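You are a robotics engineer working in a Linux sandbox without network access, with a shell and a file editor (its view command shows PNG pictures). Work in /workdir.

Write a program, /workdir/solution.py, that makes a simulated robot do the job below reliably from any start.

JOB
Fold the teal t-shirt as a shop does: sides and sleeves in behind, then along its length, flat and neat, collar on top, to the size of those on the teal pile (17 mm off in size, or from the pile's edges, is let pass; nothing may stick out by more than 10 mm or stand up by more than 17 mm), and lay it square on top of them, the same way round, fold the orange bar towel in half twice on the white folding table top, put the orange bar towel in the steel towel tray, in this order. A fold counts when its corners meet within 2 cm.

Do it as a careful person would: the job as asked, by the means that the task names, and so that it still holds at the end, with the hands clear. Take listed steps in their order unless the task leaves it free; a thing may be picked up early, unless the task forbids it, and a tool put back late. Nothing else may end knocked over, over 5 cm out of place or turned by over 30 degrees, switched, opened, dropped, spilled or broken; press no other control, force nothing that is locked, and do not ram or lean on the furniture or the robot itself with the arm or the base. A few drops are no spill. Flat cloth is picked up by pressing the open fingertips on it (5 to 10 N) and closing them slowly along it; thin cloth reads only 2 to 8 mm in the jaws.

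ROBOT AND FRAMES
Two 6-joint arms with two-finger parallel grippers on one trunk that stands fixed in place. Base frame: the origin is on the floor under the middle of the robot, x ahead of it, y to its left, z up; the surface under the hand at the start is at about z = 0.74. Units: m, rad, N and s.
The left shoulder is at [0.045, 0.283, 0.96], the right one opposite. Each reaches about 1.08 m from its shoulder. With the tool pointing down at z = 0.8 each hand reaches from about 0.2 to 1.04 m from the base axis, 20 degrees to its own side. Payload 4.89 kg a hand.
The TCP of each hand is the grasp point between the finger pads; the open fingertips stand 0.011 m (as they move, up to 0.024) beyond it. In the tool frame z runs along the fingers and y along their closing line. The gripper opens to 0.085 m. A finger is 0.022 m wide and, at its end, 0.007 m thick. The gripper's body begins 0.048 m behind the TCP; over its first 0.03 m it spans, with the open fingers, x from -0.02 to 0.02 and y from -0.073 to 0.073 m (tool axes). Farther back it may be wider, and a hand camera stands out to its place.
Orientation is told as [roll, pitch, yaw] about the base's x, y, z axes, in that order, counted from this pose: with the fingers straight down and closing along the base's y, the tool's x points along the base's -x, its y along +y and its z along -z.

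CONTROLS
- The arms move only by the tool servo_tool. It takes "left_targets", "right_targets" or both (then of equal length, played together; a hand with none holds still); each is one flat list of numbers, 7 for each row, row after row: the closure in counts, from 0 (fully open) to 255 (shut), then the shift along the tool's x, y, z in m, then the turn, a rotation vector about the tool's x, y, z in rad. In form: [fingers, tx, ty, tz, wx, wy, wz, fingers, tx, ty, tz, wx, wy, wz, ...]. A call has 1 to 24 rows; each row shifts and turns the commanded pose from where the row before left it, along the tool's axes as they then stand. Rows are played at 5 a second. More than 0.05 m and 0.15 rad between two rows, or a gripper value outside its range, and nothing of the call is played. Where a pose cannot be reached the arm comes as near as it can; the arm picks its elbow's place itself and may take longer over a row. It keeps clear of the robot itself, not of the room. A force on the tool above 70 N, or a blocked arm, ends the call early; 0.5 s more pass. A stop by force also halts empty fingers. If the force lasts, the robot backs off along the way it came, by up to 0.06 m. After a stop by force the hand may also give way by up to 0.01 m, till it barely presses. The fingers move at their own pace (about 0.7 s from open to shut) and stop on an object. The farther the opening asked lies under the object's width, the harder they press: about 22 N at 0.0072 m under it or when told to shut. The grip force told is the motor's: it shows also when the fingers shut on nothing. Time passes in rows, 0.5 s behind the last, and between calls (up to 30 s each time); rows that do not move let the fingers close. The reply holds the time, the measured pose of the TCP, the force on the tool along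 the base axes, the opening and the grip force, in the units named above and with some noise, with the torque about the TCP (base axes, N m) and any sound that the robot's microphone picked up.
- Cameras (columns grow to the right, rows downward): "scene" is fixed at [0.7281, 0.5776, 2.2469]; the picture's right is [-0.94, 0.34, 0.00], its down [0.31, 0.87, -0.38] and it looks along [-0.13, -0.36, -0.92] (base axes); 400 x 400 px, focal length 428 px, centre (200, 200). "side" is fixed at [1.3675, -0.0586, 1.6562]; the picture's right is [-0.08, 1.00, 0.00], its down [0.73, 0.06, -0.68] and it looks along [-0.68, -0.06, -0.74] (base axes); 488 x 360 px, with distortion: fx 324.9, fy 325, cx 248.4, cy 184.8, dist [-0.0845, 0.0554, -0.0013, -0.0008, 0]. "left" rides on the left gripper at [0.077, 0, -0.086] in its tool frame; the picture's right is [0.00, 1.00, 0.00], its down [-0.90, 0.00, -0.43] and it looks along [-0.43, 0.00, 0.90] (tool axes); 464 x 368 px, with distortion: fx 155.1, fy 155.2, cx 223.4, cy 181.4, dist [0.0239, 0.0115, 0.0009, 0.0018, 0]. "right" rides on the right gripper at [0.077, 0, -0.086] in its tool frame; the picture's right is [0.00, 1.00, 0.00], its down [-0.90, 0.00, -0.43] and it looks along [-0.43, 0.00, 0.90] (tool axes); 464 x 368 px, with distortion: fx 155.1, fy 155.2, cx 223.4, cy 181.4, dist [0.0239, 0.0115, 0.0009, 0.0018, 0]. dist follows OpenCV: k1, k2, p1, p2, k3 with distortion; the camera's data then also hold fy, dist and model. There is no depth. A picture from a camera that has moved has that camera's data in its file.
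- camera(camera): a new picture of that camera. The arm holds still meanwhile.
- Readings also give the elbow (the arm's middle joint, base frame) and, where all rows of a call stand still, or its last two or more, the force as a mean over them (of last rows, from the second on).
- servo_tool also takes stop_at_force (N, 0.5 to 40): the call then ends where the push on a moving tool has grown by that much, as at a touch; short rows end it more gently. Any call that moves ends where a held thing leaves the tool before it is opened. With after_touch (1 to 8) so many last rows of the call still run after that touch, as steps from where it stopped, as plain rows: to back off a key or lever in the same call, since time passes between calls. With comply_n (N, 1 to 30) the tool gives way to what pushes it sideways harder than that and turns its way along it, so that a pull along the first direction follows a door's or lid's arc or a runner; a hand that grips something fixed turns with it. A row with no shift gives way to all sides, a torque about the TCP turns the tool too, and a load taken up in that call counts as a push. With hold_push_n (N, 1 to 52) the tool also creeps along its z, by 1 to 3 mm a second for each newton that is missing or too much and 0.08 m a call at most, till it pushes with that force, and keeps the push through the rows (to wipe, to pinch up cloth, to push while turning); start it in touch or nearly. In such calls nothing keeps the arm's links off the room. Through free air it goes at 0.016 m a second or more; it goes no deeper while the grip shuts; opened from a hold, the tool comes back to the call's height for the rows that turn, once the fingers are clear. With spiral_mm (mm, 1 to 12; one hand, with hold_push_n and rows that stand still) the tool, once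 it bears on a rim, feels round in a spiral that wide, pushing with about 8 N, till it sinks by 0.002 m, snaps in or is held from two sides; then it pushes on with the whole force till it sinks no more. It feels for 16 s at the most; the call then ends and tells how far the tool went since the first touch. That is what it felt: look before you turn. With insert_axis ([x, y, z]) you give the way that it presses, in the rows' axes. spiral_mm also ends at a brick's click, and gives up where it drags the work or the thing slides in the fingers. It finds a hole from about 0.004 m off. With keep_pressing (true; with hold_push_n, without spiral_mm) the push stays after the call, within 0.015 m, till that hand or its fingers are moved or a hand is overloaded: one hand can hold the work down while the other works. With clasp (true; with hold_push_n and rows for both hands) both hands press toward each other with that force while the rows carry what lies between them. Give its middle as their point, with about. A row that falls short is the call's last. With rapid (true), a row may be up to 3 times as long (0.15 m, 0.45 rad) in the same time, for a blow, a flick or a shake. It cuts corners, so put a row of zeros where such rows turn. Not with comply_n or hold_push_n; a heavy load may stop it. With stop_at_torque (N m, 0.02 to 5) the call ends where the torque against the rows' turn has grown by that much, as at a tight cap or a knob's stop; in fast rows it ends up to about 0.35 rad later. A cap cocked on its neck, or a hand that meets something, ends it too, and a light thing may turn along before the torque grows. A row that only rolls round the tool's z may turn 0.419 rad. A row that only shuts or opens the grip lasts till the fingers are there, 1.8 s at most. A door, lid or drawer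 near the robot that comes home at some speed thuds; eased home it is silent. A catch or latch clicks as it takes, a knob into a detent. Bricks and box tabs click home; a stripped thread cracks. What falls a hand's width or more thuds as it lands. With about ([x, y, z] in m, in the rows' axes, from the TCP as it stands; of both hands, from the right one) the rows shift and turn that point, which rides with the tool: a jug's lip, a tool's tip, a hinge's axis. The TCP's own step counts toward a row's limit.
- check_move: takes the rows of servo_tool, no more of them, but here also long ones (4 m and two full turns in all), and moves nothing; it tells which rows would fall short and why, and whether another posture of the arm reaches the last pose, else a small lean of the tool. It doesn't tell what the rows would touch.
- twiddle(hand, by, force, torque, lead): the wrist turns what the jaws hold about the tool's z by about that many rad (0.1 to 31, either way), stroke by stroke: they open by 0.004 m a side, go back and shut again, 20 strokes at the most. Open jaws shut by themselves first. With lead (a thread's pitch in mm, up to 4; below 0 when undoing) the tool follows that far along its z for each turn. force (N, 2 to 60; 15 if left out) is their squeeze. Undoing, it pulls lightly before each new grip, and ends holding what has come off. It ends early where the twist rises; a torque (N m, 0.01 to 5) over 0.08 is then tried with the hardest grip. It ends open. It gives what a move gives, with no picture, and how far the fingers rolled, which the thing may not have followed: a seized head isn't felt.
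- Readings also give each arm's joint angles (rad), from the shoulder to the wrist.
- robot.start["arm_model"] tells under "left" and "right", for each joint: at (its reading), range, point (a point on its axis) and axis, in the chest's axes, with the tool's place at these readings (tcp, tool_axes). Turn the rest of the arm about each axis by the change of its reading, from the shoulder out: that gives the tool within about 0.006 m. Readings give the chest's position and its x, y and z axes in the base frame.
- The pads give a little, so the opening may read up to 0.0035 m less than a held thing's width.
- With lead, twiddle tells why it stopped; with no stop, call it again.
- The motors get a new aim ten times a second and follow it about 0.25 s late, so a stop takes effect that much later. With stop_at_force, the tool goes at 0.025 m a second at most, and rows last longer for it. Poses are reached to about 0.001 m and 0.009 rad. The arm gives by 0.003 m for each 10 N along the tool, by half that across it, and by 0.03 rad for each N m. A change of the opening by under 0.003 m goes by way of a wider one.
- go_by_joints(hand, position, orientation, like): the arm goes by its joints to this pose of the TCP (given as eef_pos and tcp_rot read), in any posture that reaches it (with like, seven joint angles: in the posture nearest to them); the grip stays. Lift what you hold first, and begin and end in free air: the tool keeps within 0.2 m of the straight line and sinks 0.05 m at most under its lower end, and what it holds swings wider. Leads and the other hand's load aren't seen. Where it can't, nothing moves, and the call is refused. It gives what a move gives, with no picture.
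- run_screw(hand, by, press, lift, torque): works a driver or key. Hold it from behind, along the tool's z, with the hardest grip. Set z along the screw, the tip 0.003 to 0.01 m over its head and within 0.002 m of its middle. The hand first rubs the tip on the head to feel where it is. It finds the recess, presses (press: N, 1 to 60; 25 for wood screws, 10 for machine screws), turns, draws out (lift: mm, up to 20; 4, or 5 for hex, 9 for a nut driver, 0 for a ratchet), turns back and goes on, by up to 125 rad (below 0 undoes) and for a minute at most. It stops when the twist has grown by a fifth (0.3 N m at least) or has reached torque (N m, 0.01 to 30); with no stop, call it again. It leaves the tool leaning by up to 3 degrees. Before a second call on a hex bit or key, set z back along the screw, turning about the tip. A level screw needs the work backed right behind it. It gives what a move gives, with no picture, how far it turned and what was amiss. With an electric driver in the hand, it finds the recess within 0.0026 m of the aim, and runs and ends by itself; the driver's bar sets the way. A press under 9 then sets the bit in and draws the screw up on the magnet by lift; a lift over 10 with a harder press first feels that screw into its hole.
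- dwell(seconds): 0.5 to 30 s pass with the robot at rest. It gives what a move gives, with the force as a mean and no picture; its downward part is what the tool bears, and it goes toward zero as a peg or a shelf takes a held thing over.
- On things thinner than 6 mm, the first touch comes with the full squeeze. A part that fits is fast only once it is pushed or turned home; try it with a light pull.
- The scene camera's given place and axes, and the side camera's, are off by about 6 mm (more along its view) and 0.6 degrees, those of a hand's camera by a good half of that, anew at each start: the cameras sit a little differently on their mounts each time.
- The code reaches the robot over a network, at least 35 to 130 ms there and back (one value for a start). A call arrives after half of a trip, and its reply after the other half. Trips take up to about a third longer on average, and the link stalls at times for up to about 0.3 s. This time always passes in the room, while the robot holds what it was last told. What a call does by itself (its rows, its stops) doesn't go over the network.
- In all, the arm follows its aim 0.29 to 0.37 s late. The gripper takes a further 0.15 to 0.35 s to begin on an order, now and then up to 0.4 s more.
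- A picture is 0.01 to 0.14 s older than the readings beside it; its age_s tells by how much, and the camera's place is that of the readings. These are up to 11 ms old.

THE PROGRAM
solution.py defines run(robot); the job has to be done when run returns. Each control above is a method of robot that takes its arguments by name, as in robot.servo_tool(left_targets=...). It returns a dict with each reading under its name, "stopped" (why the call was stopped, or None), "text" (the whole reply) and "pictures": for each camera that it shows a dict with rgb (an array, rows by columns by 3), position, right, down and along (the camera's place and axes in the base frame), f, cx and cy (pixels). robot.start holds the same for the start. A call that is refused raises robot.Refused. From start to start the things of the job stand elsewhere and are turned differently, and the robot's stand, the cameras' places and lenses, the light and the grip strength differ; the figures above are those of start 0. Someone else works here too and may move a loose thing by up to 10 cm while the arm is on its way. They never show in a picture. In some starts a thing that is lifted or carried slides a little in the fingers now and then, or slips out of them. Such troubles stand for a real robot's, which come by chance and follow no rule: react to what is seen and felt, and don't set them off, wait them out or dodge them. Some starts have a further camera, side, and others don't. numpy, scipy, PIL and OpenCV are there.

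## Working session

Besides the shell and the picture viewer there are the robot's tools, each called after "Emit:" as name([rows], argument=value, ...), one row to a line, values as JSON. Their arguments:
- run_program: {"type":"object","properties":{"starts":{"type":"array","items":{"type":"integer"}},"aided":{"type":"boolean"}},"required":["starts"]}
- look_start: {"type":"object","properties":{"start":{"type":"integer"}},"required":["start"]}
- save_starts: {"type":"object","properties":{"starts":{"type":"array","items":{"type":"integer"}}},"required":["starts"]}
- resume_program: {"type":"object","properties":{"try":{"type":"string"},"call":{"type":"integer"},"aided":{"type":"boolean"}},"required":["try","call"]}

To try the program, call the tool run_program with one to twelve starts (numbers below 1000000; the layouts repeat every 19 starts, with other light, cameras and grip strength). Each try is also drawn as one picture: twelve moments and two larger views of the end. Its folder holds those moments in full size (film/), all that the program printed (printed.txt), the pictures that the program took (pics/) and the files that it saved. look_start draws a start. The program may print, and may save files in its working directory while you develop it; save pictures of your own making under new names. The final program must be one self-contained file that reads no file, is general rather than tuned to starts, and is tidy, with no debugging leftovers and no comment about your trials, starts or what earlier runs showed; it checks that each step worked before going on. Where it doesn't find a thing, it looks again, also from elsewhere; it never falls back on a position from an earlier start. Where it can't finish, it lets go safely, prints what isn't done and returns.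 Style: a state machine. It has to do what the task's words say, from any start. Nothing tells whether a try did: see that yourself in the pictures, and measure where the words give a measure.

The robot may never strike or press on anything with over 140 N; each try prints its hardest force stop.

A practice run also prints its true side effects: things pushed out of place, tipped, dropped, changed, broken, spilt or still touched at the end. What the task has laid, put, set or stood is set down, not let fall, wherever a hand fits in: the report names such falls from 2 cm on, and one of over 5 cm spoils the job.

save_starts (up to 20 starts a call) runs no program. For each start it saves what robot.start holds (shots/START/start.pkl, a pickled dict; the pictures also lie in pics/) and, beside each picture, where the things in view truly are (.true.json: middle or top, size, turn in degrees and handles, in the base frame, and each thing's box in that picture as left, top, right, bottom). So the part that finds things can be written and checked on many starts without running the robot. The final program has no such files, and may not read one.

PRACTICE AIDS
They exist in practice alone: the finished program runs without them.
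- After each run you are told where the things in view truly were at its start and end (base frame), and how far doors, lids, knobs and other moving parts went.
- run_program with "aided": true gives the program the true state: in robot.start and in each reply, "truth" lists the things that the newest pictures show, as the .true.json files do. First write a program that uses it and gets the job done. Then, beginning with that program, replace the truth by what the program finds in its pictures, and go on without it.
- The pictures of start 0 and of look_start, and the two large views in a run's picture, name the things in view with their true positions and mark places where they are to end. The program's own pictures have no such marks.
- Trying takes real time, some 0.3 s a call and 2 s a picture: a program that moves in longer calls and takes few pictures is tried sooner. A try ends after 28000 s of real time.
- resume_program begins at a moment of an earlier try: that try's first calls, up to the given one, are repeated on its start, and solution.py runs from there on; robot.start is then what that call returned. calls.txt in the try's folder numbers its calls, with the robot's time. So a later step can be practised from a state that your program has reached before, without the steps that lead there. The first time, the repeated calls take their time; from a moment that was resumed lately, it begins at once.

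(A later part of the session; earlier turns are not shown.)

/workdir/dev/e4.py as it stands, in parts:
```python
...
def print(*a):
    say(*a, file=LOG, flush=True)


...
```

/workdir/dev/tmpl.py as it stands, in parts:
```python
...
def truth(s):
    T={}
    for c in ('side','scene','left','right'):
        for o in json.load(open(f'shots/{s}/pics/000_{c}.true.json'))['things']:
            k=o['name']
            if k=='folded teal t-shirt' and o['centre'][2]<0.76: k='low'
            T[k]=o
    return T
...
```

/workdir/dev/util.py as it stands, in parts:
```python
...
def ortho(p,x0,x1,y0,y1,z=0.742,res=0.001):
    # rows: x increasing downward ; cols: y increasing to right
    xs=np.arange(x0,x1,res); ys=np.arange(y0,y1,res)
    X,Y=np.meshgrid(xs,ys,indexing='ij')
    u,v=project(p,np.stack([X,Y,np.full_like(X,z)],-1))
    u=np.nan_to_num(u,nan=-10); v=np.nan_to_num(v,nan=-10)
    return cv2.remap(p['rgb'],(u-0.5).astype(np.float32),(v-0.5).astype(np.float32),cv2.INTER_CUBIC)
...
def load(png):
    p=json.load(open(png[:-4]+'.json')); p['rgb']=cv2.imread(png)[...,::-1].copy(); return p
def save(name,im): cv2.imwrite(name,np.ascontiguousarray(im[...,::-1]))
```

View /workdir/dev/o.png

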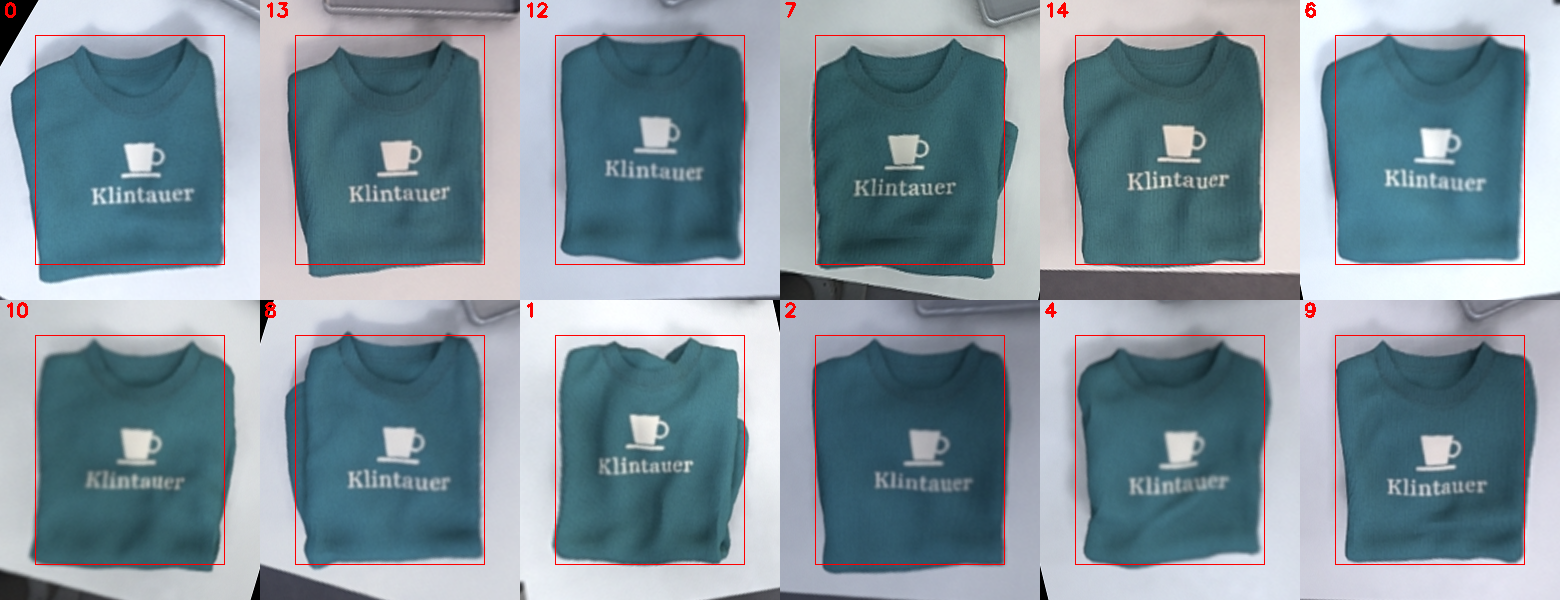

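```bash
cd /workdir; cat > dev/v3.py <<'EOF'
import sys,glob,re; sys.path.insert(0,'dev')
from tmpl import *
run=sys.argv[1]; rows=[]
for s in eval(sys.argv[2]):
    L=open(f'runs/{run}_start{s}/log.txt').read().split('\n')
    T=truth(s); p=T['folded teal t-shirt']; a=np.radians(p['yaw']-90); f=np.array([np.cos(a),np.sin(a)]); w=np.array([-f[1],f[0]])*np.sign(f[0])*np.sign(p['centre'][1])
    tr=[eval('('+re.sub(r'\] ','],',l[9:].replace('], ','],'))+')') for l in L if 'TRUTH' in l]
    i=5 if len(tr)>4 else None
    sh=[t for t in tr if t[0][2]>0.78]
    print(s,'tops',[int(1000*t[2]) for t in tr],end=' ')
    for l in L:
        if l.startswith('   half'): print('edge',re.search(r'edge (\[.*?\])',l)[1],end=' ')
        if l.startswith('   strip'):
            e=np.array([[float(x) for x in m.split()] for m in re.findall(r'e[12] \[(.*?)\]',l)]); print('W',np.round(1000*np.abs(e[0]-e[1])),end=' ')
        if l.startswith('   delta'): print(l[3:13],end=' ')
    C=np.array(sh[0][1]); q=np.c_[(C[:,:2]-p['centre'][:2])@f,(C[:,:2]-p['centre'][:2])@w,C[:,2]-0.782]
    q=q[np.lexsort((q[:,1]>0,q[:,0]>0))]
    print('\n     ',np.round(1000*q).astype(int).tolist(),[re.search(r'size.*',l)[0][5:] for l in L if l.startswith('   box')])
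EOF
python3 dev/v3.py 006 "[0,13,12,7,14,6,10,8,1,2,4,9]"
cat > dev/v4.py <<'EOF'
import sys,glob,re; sys.path.insert(0,'dev')
from tmpl import *
run=sys.argv[1]; cols=[]
for s in eval(sys.argv[2]):
    L=open(f'runs/{run}_start{s}/log.txt').read().split('\n')
    cs=[np.array([float(x) for x in re.search(r'survey \[(.*?)\]',l)[1].split()]) for l in L if 'survey' in l]
    fs=sorted(glob.glob(f'runs/{run}_start{s}/pics/*_left.png')+glob.glob(f'runs/{run}_start{s}/pics/*_right.png'))
    col=[]
    for k in (-3,-2,-1):
        c=cs[k]; p=load(fs[2*k]); hx=0.2 if k==-3 else 0.14
        im=ortho(p,c[0]-hx,c[0]+hx,c[1]-0.12,c[1]+0.12,0.748,0.001)[:int(2000*hx),:240].copy(); cv2.putText(im,str(s),(4,16),0,0.6,(255,0,0),2); col.append(im)
    cols.append(np.vstack(col))
save('dev/o.png',np.hstack(cols))
EOF
python3 dev/v4.py 006 "[0,13,12,7,14,6]"; cp dev/o.png dev/m.png; python3 dev/v4.py 006 "[10,1,2,4,9]"
```

```text
0 tops [748, 748, 761, 764, 818, 750, 745, 757, 778, 793] edge [0.0959 0.0948] W [180. 176.] delta 0.08 
      [[-67, -122, 3], [-98, 78, 11], [120, -91, 15], [105, 88, 21]] ['0.3377 0.2499', '0.3344 0.2574', '0.3396 0.1294', '0.1737 0.1388']
13 tops [748, 748, 767, 764, 817, 813, 751, 745, 758, 764, 798] edge [0.0955 0.0918] W [183. 165.] delta 0.11 
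      [[-77, -105, 11], [-94, 91, 8], [118, -82, 24], [107, 85, 20]] ['0.3332 0.2462', '0.3297 0.2537', '0.3349 0.1265', '0.1696 0.1291']
12 tops [748, 748, 760, 763, 830, 751, 744, 767, 782, 791] edge [0.0912 0.0921] W [180. 171.] delta 0.02 
      [[-108, -88, -2], [-108, 90, 5], [98, -92, 25], [100, 85, 17]] ['0.3319 0.2456', '0.3283 0.2541', '0.3304 0.1252', '0.1766 0.1298']
7 tops [748, 748, 761, 764, 833, 821, 751, 744, 766, 785, 782] edge [0.0953 0.0871] W [178. 167.] delta 0.0  
      [[-86, -96, 3], [-89, 101, 3], [104, -82, 26], [116, 78, 29]] ['0.3318 0.2457', '0.3276 0.2538', '0.3311 0.1266', '0.1727 0.1581']
14 tops [748, 748, 761, 767, 823, 751, 746, 766, 775, 776] edge [0.097 0.094] W [179. 174.] delta 0.06 
      [[-91, -97, 6], [-103, 92, 0], [106, -81, 30], [104, 82, 28]] ['0.3327 0.2464', '0.3291 0.2533', '0.3333 0.1233', '0.1719 0.1341']
6 tops [748, 748, 762, 769, 819, 751, 745, 768, 777, 785] edge [0.0904 0.0941] W [179. 174.] delta 0.04 
      [[-92, -104, -2], [-99, 102, 15], [104, -86, 19], [103, 83, 26]] ['0.3390 0.2508', '0.3352 0.2585', '0.3421 0.1298', '0.1693 0.1295']
10 tops [748, 748, 768, 763, 828, 813, 751, 745, 756, 778, 780] edge [0.0948 0.0925] W [188. 173.] delta 0.0  
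      [[-94, -91, 5], [-91, 103, -1], [109, -98, 18], [115, 82, 25]] ['0.3360 0.2487', '0.3319 0.2574', '0.3360 0.1288', '0.1727 0.1252']
8 tops [748, 748, 761, 767, 826, 751, 745] edge [0.0948 0.0917] W [188. 163.] delta 0.04 
      [[-99, -82, 7], [-109, 74, 18], [117, -76, 20], [106, 84, 24]] ['0.3317 0.2456', '0.3277 0.2540']
1 tops [748, 748, 762, 762, 832, 751, 745, 771, 784, 795] edge [0.0904 0.0906] W [174. 171.] delta 0.0  
      [[-108, -88, 1], [-110, 94, 2], [102, -88, 27], [105, 85, 22]] ['0.3324 0.2464', '0.3283 0.2548', '0.3328 0.1251', '0.1607 0.1213']
2 tops [748, 748, 761, 764, 819, 750, 745, 767, 767, 776] edge [0.0925 0.0931] W [187. 170.] delta 0.03 
      [[-90, -105, 4], [-103, 92, 7], [121, -92, 11], [109, 89, 13]] ['0.3369 0.2493', '0.3334 0.2565', '0.3387 0.1305', '0.1683 0.1340']
4 tops [748, 748, 764, 764, 826, 751, 744, 778, 771, 804] edge [0.0943 0.0915] W [184. 163.] delta 0.0  
      [[-76, -91, 5], [-92, 94, 4], [107, -82, 25], [105, 84, 14]] ['0.3319 0.2455', '0.3285 0.2534', '0.3329 0.1243', '0.1712 0.1299']
9 tops [748, 748, 760, 763, 825, 815, 751, 745, 764, 768, 798] edge [0.0942 0.0924] W [182. 174.] delta 0.07 
      [[-82, -99, 8], [-91, 99, 11], [105, -87, 20], [109, 76, 21]] ['0.3308 0.2448', '0.3273 0.2522', '0.3321 0.1248', '0.1710 0.1267']
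```

View /workdir/dev/m.png

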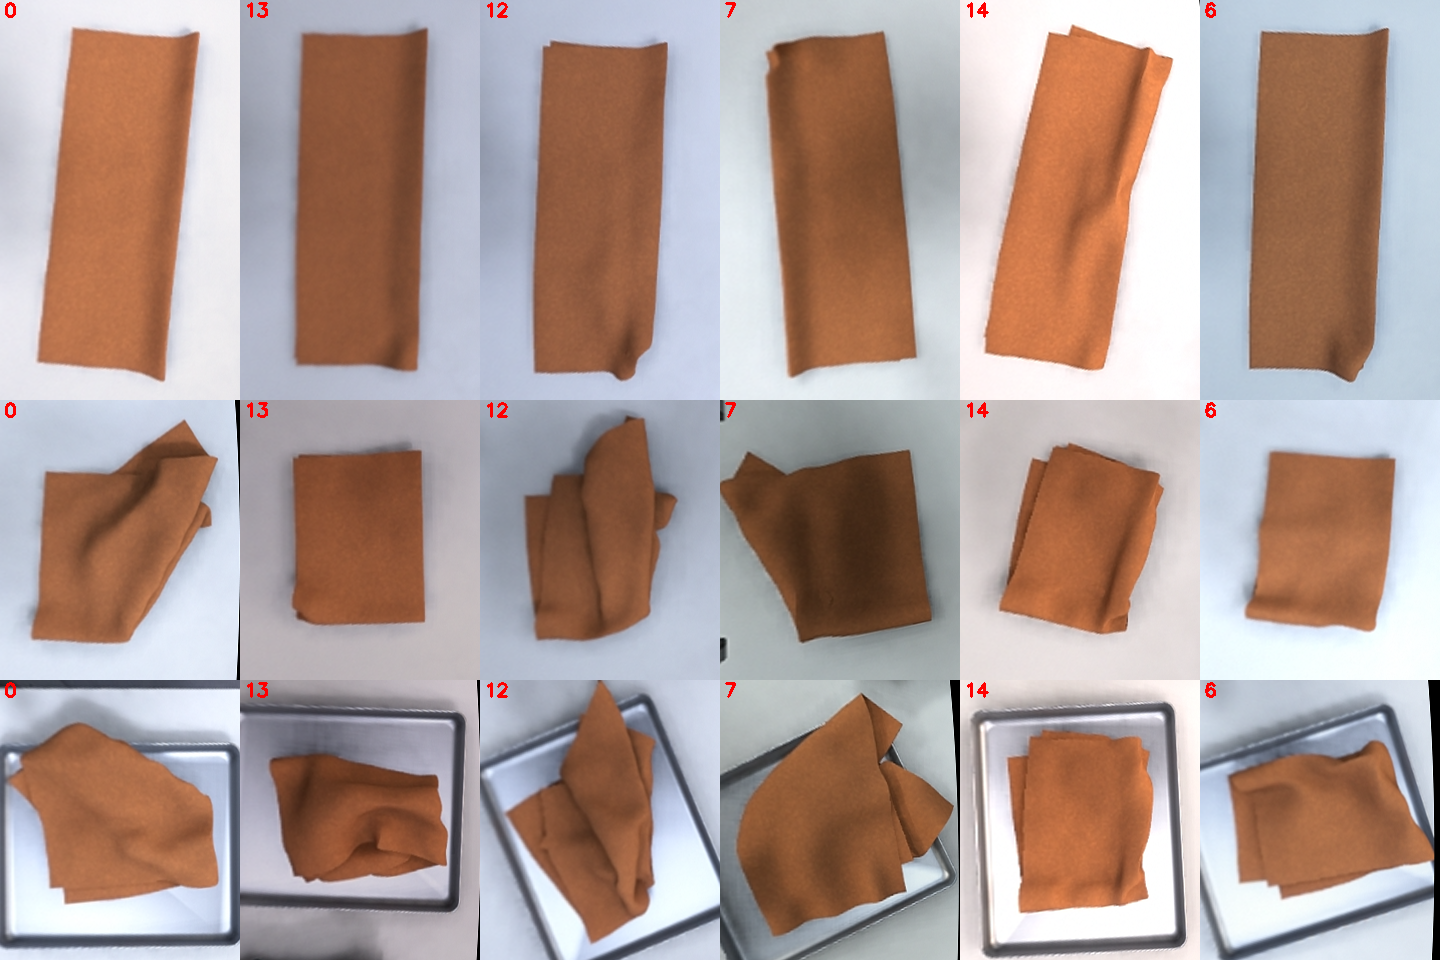

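View /workdir/dev/o.png

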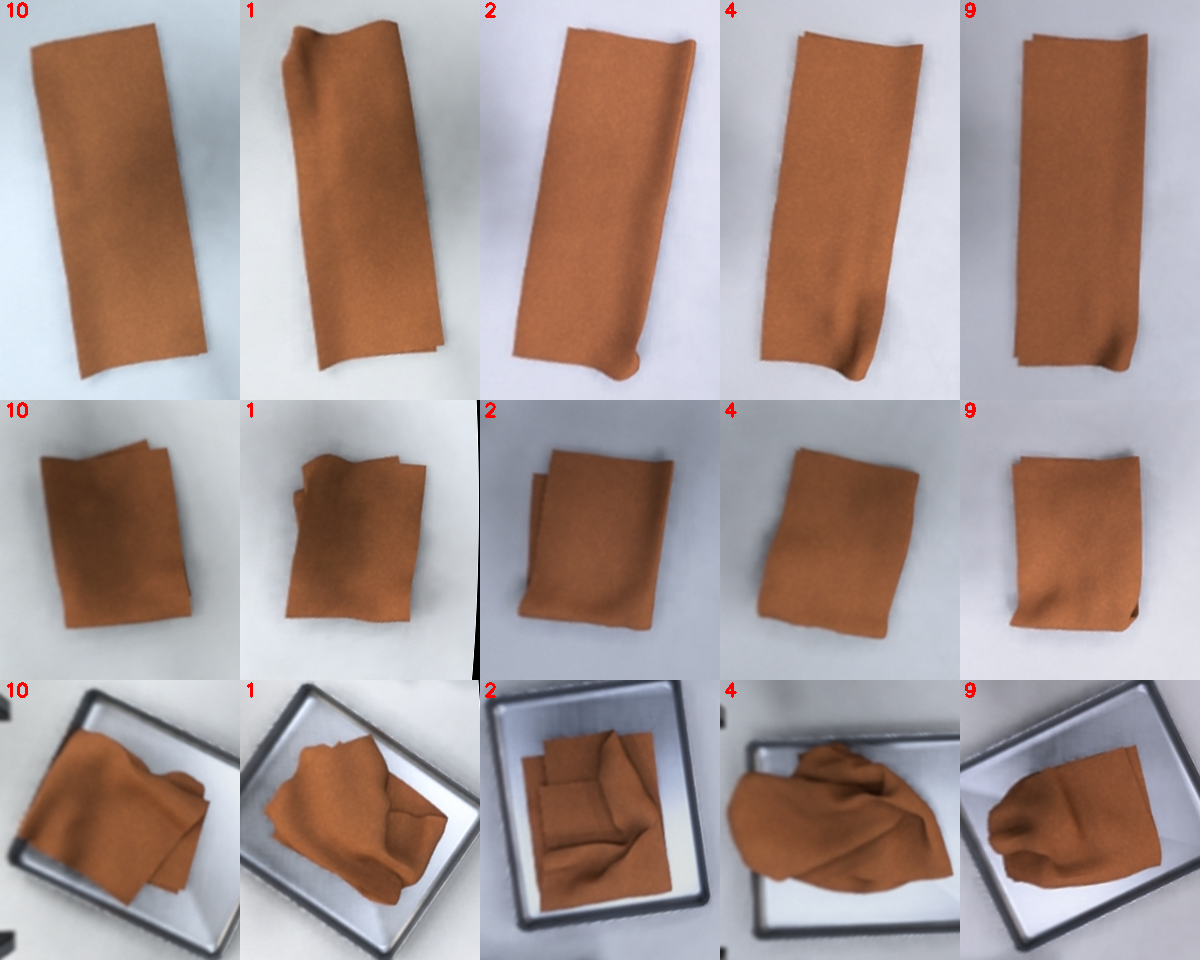

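```bash
cd /workdir && ls -la . dev runs | head -100 && cat dev/motion.py
```

```text
.:
total 108
drwxr-xr-x  7 agent agent  4096 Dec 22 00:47 .
drwxr-xr-x 22 root  root   4096 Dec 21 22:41 ..
drwxr-xr-x  2 agent agent  4096 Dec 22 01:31 dev
-rw-r--r--  1 agent agent 45335 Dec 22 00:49 log.txt
drwxr-xr-x  2 agent agent  4096 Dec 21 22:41 pics
drwxr-xr-x 30 agent agent  4096 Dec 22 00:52 runs
drwxr-xr-x 36 agent agent  4096 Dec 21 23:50 shots
-rw-r--r--  1 agent agent 30815 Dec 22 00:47 solution.py
drwxr-xr-x  3 agent agent  4096 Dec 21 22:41 start0

dev:
total 12844
drwxr-xr-x 2 agent agent    4096 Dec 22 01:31 .
drwxr-xr-x 7 agent agent    4096 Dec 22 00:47 ..
-rw-r--r-- 1 agent agent 4392877 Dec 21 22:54 all_sc.png
-rw-r--r-- 1 agent agent 3051634 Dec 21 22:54 all_sd.png
-rw-r--r-- 1 agent agent     353 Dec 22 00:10 build.py
-rw-r--r-- 1 agent agent    1556 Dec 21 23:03 e1.py
-rw-r--r-- 1 agent agent    4462 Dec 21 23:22 e2.py
-rw-r--r-- 1 agent agent   12081 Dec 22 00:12 e3.py
-rw-r--r-- 1 agent agent   12983 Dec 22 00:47 e4.py
-rw-r--r-- 1 agent agent    2341 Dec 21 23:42 kin.py
-rw-r--r-- 1 agent agent     788 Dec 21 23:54 lay.py
-rw-r--r-- 1 agent agent    3564 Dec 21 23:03 lib0.py
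-rw-r--r-- 1 agent agent    5597 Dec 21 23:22 lib1.py
-rw-r--r-- 1 agent agent 1590735 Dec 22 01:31 m.png
-rw-r--r-- 1 agent agent 2683340 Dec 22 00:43 m2.png
-rw-r--r-- 1 agent agent    2069 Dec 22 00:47 mock.py
-rw-r--r-- 1 agent agent     701 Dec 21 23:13 mont.py
-rw-r--r-- 1 agent agent   11081 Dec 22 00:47 motion.py
-rw-r--r-- 1 agent agent 1271301 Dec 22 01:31 o.png
-rw-r--r-- 1 agent agent    1586 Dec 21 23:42 t1.py
-rw-r--r-- 1 agent agent    2071 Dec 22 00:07 t2.py
-rw-r--r-- 1 agent agent     662 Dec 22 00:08 t3.py
-rw-r--r-- 1 agent agent    1397 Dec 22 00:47 t4.py
-rw-r--r-- 1 agent agent    1001 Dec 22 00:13 t5.py
-rw-r--r-- 1 agent agent    2212 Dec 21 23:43 tmpl.py
-rw-r--r-- 1 agent agent    1728 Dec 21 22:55 util.py
-rw-r--r-- 1 agent agent     369 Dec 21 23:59 v1.py
-rw-r--r-- 1 agent agent     882 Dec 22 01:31 v2.py
-rw-r--r-- 1 agent agent    1200 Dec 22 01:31 v3.py
-rw-r--r-- 1 agent agent     728 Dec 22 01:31 v4.py
-rw-r--r-- 1 agent agent    5612 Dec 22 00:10 vision.py

runs:
total 120
drwxr-xr-x 30 agent agent 4096 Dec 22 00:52 .
drwxr-xr-x  7 agent agent 4096 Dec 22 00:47 ..
drwxr-xr-x  4 agent agent 4096 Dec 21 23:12 002_start0
drwxr-xr-x  4 agent agent 4096 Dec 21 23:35 003_start0
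drwxr-xr-x  4 agent agent 4096 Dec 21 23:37 003_start1
drwxr-xr-x  4 agent agent 4096 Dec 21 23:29 003_start6
drwxr-xr-x  4 agent agent 4096 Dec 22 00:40 005_start0
drwxr-xr-x  4 agent agent 4096 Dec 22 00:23 005_start1
drwxr-xr-x  4 agent agent 4096 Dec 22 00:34 005_start10
drwxr-xr-x  4 agent agent 4096 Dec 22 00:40 005_start12
drwxr-xr-x  4 agent agent 4096 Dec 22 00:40 005_start13
drwxr-xr-x  4 agent agent 4096 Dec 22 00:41 005_start14
drwxr-xr-x  4 agent agent 4096 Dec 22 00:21 005_start2
drwxr-xr-x  4 agent agent 4096 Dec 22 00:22 005_start4
drwxr-xr-x  4 agent agent 4096 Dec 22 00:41 005_start6
drwxr-xr-x  4 agent agent 4096 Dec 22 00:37 005_start7
drwxr-xr-x  4 agent agent 4096 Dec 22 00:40 005_start8
drwxr-xr-x  4 agent agent 4096 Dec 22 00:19 005_start9
drwxr-xr-x  4 agent agent 4096 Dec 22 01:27 006_start0
drwxr-xr-x  4 agent agent 4096 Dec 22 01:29 006_start1
drwxr-xr-x  4 agent agent 4096 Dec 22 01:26 006_start10
drwxr-xr-x  4 agent agent 4096 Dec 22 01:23 006_start12
drwxr-xr-x  4 agent agent 4096 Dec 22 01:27 006_start13
drwxr-xr-x  4 agent agent 4096 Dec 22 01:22 006_start14
drwxr-xr-x  4 agent agent 4096 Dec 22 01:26 006_start2
drwxr-xr-x  4 agent agent 4096 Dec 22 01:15 006_start4
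drwxr-xr-x  4 agent agent 4096 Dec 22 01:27 006_start6
drwxr-xr-x  4 agent agent 4096 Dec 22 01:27 006_start7
drwxr-xr-x  4 agent agent 4096 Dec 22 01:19 006_start8
drwxr-xr-x  4 agent agent 4096 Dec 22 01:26 006_start9
import numpy as np
import cv2
from scipy.optimize import least_squares
from scipy.spatial import cKDTree
from scipy.spatial.transform import Rotation

HANDS = ("left", "right")
SIDE = {"left": 1.0, "right": -1.0}
UP = np.array([0.0, 0.0, 1.0])
TOOL_DOWN = np.diag([-1.0, 1.0, -1.0])
TABLE = 0.74
TIP = 0.024
OPEN = 0.085
RADII = np.array([0.055, 0.06, 0.04, 0.042, 0.042, 0.042, 0.03, 0.028, 0.012])
CLEARANCE = np.where(np.minimum.outer(np.arange(9), np.arange(9)) >= 4, 0.036, 0.05)
YAW, LEAN, WIDTH, FIRM = 3, slice(4, 6), 6, 7


def unit(v):
    return v / np.maximum(np.linalg.norm(v, axis=-1, keepdims=True), 1e-9)


def heading(v):
    return float(np.arctan2(v[1], v[0]))


def direction(angle):
    return np.array([np.cos(angle), np.sin(angle)])


def leftward(v):
    return np.array([-v[1], v[0]])


def wrap(angle, period=2 * np.pi):
    return (angle + period / 2) % period - period / 2


def other(hand):
    return HANDS[hand == "left"]


def closing_yaw(line, near=0.0):
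    """The yaw nearest to near at which the fingers close along line."""
    return near + wrap(heading(line) - np.pi / 2 - near, np.pi)


def pose(xy, z, yaw, width, lean=(0.0, 0.0), firm=0.0):
    """Fingertips, yaw, the wrist's lean (rad, toward x and y), opening, and how firmly to keep that lean."""
    return np.array([xy[0], xy[1], z, yaw, lean[0], lean[1], width, firm], float)


def tilting(lean):
    return Rotation.from_rotvec(np.cross(UP, np.insert(lean, 2, 0.0, axis=-1)))


def tool_axes(poses):
    return (tilting(poses[..., LEAN]) * Rotation.from_rotvec(poses[..., YAW, None] * UP)).as_matrix() @ TOOL_DOWN


def posture(hand, tip, axes):
    """Capsules round an arm's links, its spare reach, and how near its wrist is to locking."""
    base = np.array([0.06, 0.42 * SIDE[hand], 0.96])
    upper, fore = 0.425, 0.392
    tx, ty, tz = axes[..., 0], axes[..., 1], axes[..., 2]
    wrist = tip - 0.266 * tz
    d = wrist - base
    swing = np.arctan2(d[:, 1], d[:, 0]) + SIDE[hand] * np.arcsin(np.minimum(0.134 / np.hypot(d[:, 0], d[:, 1]), 1))
    ahead = np.stack([np.cos(swing), np.sin(swing), 0 * swing], -1)
    inward = SIDE[hand] * np.cross(ahead, UP)
    link = unit(SIDE[hand] * np.cross(inward, tz))
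    end = wrist - 0.1 * link
    out, high = ((end - base) * ahead).sum(-1), end[:, 2] - base[2]
    span = np.hypot(out, high)
    rise = np.arctan2(high, out) + np.arccos(np.clip((span ** 2 + upper ** 2 - fore ** 2) / (2 * span * upper), -1, 1))
    elbow = base + upper * (np.cos(rise)[:, None] * ahead + np.sin(rise)[:, None] * UP)
    knuckle = tip - 0.1 * tz
    links = [(base + 0.138 * inward, elbow + 0.138 * inward), (elbow + 0.02 * inward, elbow + 0.15 * inward),
             (elbow + 0.007 * inward, end - 0.127 * inward), (end - 0.147 * inward, end), (end - 0.02 * link, wrist),
             (wrist - 0.025 * tz, tip - 0.11 * tz), (knuckle - 0.04 * ty, knuckle + 0.04 * ty),
             (tip - 0.12 * tz, tip - 0.115 * tz + 0.077 * tx), (knuckle, tip - 0.012 * tz)]
    spare = np.minimum(upper + fore - span, span - 0.22)
    return np.stack([np.stack(ends, 1) for ends in links], 1), spare, np.abs((inward * tz).sum(-1))


def gaps(one, two):
    """Distances between all capsules of two arms, row by row."""
    p, u = one[:, :, None, 0], one[:, :, None, 1] - one[:, :, None, 0]
    q, v = two[:, None, :, 0], two[:, None, :, 1] - two[:, None, :, 0]
    w = p - q
    a, b, c, d, e = (u * u).sum(-1), (u * v).sum(-1), (v * v).sum(-1), (u * w).sum(-1), (v * w).sum(-1)
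    s = np.clip((b * e - c * d) / np.maximum(a * c - b * b, 1e-12), 0, 1)
    t = np.clip((b * s + e) / c, 0, 1)
    s = np.clip((b * t - d) / a, 0, 1)
    return np.linalg.norm(w + s[..., None] * u - t[..., None] * v, axis=-1) - RADII[:, None] - RADII


def shortfalls(paths, most_lean):
    """Row by row, by how many metres the arms miss their reach, their clearances and the allowed lean."""
    misses, capsules = [], []
    for hand in HANDS:
        path = paths[hand]
        arm, spare, locking = posture(hand, path[:, :3], tool_axes(path))
        lowest = (arm[:, 5:8, :, 2].min(-1) - RADII[5:8]).min(-1)
        misses += [0.014 - spare, 0.1 * (locking - 0.92), path[:, 2] + 0.005 - lowest,
                   0.2 * (np.linalg.norm(path[:, LEAN], axis=1) - most_lean)]
        capsules.append(arm)
    misses.append(np.linalg.norm(np.maximum(CLEARANCE - gaps(*capsules), 0), axis=(1, 2)))
    return np.maximum(np.stack(misses, 1), 0)


def interpolate(start, goals, step):
    """Both hands' poses row by row through their goals; a hand with fewer goals waits."""
    paths = {hand: [start[hand]] for hand in HANDS}
    for k in range(max(map(len, goals.values()))):
        legs = {}
        for hand in HANDS:
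            here = paths[hand][-1]
            legs[hand] = (here, goals[hand][k] if k < len(goals.get(hand, ())) else here)
        rows = max(max(np.linalg.norm(b[:3] - a[:3]) / step, np.linalg.norm(b[3:6] - a[3:6]) / 0.14, 1)
                   for a, b in legs.values())
        for hand, (a, b) in legs.items():
            paths[hand] += list(np.linspace(a, b, int(np.ceil(rows - 1e-6)) + 1)[1:])
    return {hand: np.array(path) for hand, path in paths.items()}


class Plan:
    """A move through goals in which the wrists lean just enough to reach and to keep clear of each other."""

    def __init__(self, start, goals, step=0.045, most_lean=0.9):
        self.hands, self.most_lean = list(goals), most_lean
        self.paths = self.wished = interpolate(start, goals, step)
        self.cost = 0.0
        if self.shortfall() > 0:
            rows = len(self.wished["left"]) - 1
            self.shape = (rows, len(self.hands), 2)
            fit = least_squares(self.strain, np.zeros(np.prod(self.shape)), self.slopes, max_nfev=40, ftol=1e-3)
            self.paths, self.cost = self.leaned(fit.x), fit.cost
        self.feasible = self.shortfall() < 0.004

    def shortfall(self):
        return shortfalls(self.paths, self.most_lean)[1:].max()

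    def leaned(self, x):
        paths = {hand: path.copy() for hand, path in self.wished.items()}
        for i, hand in enumerate(self.hands):
            paths[hand][1:, LEAN] += x.reshape(self.shape)[:, i]
        return paths

    def row_strain(self, x):
        parts = [400 * shortfalls(self.leaned(x), self.most_lean)[1:]]
        for i, hand in enumerate(self.hands):
            extra, wished = x.reshape(self.shape)[:, i], self.wished[hand][1:]
            along_jaws = (extra * direction(wished[:, YAW] + np.pi / 2).T).sum(1)
            parts += [extra * (1 + 7 * wished[:, FIRM, None] ** 3), (60 * wished[:, FIRM] ** 3 * along_jaws)[:, None]]
        return np.hstack(parts)

    def strain(self, x):
        return np.concatenate([self.row_strain(x).ravel(), 4 * np.diff(x.reshape(self.shape), axis=0, prepend=0).ravel()])

    def slopes(self, x):
        rows, width = self.shape[0], 2 * self.shape[1]
        here = self.row_strain(x)
        slopes = np.zeros((rows, here.shape[1], rows, width))
        for k in range(width):
            nudged = x.copy()
            nudged[k::width] += 1e-5
            slopes[np.arange(rows), :, np.arange(rows), k] = (self.row_strain(nudged) - here) / 1e-5
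        return np.vstack([slopes.reshape(here.size, x.size), 4 * (np.eye(x.size) - np.eye(x.size, k=-width))])

    def end(self):
        return {hand: path[-1] for hand, path in self.paths.items()}


class Trouble(Exception):
    """A step did not go as planned."""


class Arms:
    """Keeps the commanded pose of both hands and turns paths into servo rows."""

    def __init__(self, robot):
        self.robot, self.reply, self.at = robot, robot.start, {}
        for hand in HANDS:
            self.at[hand] = pose((0, 0), 0, 0, 0 if self.reply[hand + "_grip_force"] > 5 else self.width(hand))
            self.at[hand] = self.measured(hand)

    def width(self, hand):
        return self.reply[hand + "_grip_width"]

    def push(self, hand):
        return self.reply[hand + "_wrist_force"][2]

    def measured(self, hand):
        axes = Rotation.from_euler("xyz", self.reply[hand + "_tcp_rot"]).as_matrix() @ TOOL_DOWN
        tip = np.array(self.reply[hand + "_eef_pos"]) + TIP * axes[:, 2]
        lean = -unit(axes[:2, 2]) * np.arccos(np.clip(-axes[2, 2], -1, 1))
        yaw = heading(-(tilting(lean).inv().as_matrix() @ axes)[:, 0])
        return pose(tip, tip[2], yaw, self.at[hand][WIDTH], lean)

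    def play(self, paths, **options):
        """Plays paths that begin at the commanded pose; returns whether they were played to the end."""
        fine = interpolate(self.at, {hand: list(path[1:]) for hand, path in paths.items()}, 0.046)
        rows = {}
        for hand in paths:
            axes = tool_axes(fine[hand])
            back = axes[:-1].transpose(0, 2, 1)
            shifts = (back @ np.diff(fine[hand][:, :3] - TIP * axes[..., 2], axis=0)[..., None])[..., 0]
            closure = np.clip(255 * (1 - fine[hand][1:, WIDTH] / OPEN), 0, 255)
            rows[hand] = np.column_stack([closure, shifts, Rotation.from_matrix(back @ axes[1:]).as_rotvec()]).round(6)
        count = len(fine["left"]) - 1
        for first in range(0, count, 24):
            targets = {hand + "_targets": rows[hand][first:first + 24].ravel().tolist() for hand in paths}
            self.reply = self.robot.servo_tool(**targets, **options)
            cut_short = bool(self.reply["stopped"]) or "out of reach" in self.reply["text"]
            for hand in paths:
                self.at[hand] = fine[hand][min(first + 24, count)].copy()
                if cut_short:
                    self.at[hand] = self.measured(hand)
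                elif "hold_push_n" in options:
                    self.at[hand][2] = self.measured(hand)[2] - 0.0003 * max(self.push(hand), 0)
            if cut_short:
                return False
        return True

    def follow(self, plan, **options):
        if not plan.feasible:
            raise Trouble("a move is out of reach")
        if not self.play({hand: plan.paths[hand] for hand in plan.hands}, **options):
            raise Trouble(self.reply["stopped"] or "a move fell short")

    def go(self, goals, step=0.045, most_lean=0.9, **options):
        self.follow(Plan(self.at, goals, step, most_lean), **options)

    def changed(self, hand, by=(0, 0, 0), width=None):
        """The hand's commanded pose, shifted or with another opening."""
        new = self.at[hand].copy()
        new[:3] += by
        new[WIDTH] = new[WIDTH] if width is None else width
        return new

    def picture(self, camera):
        self.reply = self.robot.camera(camera=camera)
        return self.reply["pictures"][camera]

    def dwell(self, seconds=0.5):
        self.reply = self.robot.dwell(seconds=seconds)

    def park(self, hands=HANDS):
        goals = {hand: [self.changed(hand, UP * max(0, 0.88 - self.at[hand][2])),
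                        pose((0.45, 0.5 * SIDE[hand]), 1.02, 0, OPEN)] for hand in hands}
        if any(np.abs(goals[hand][1] - self.at[hand]).max() > 0.01 for hand in hands):
            self.go(goals)
```

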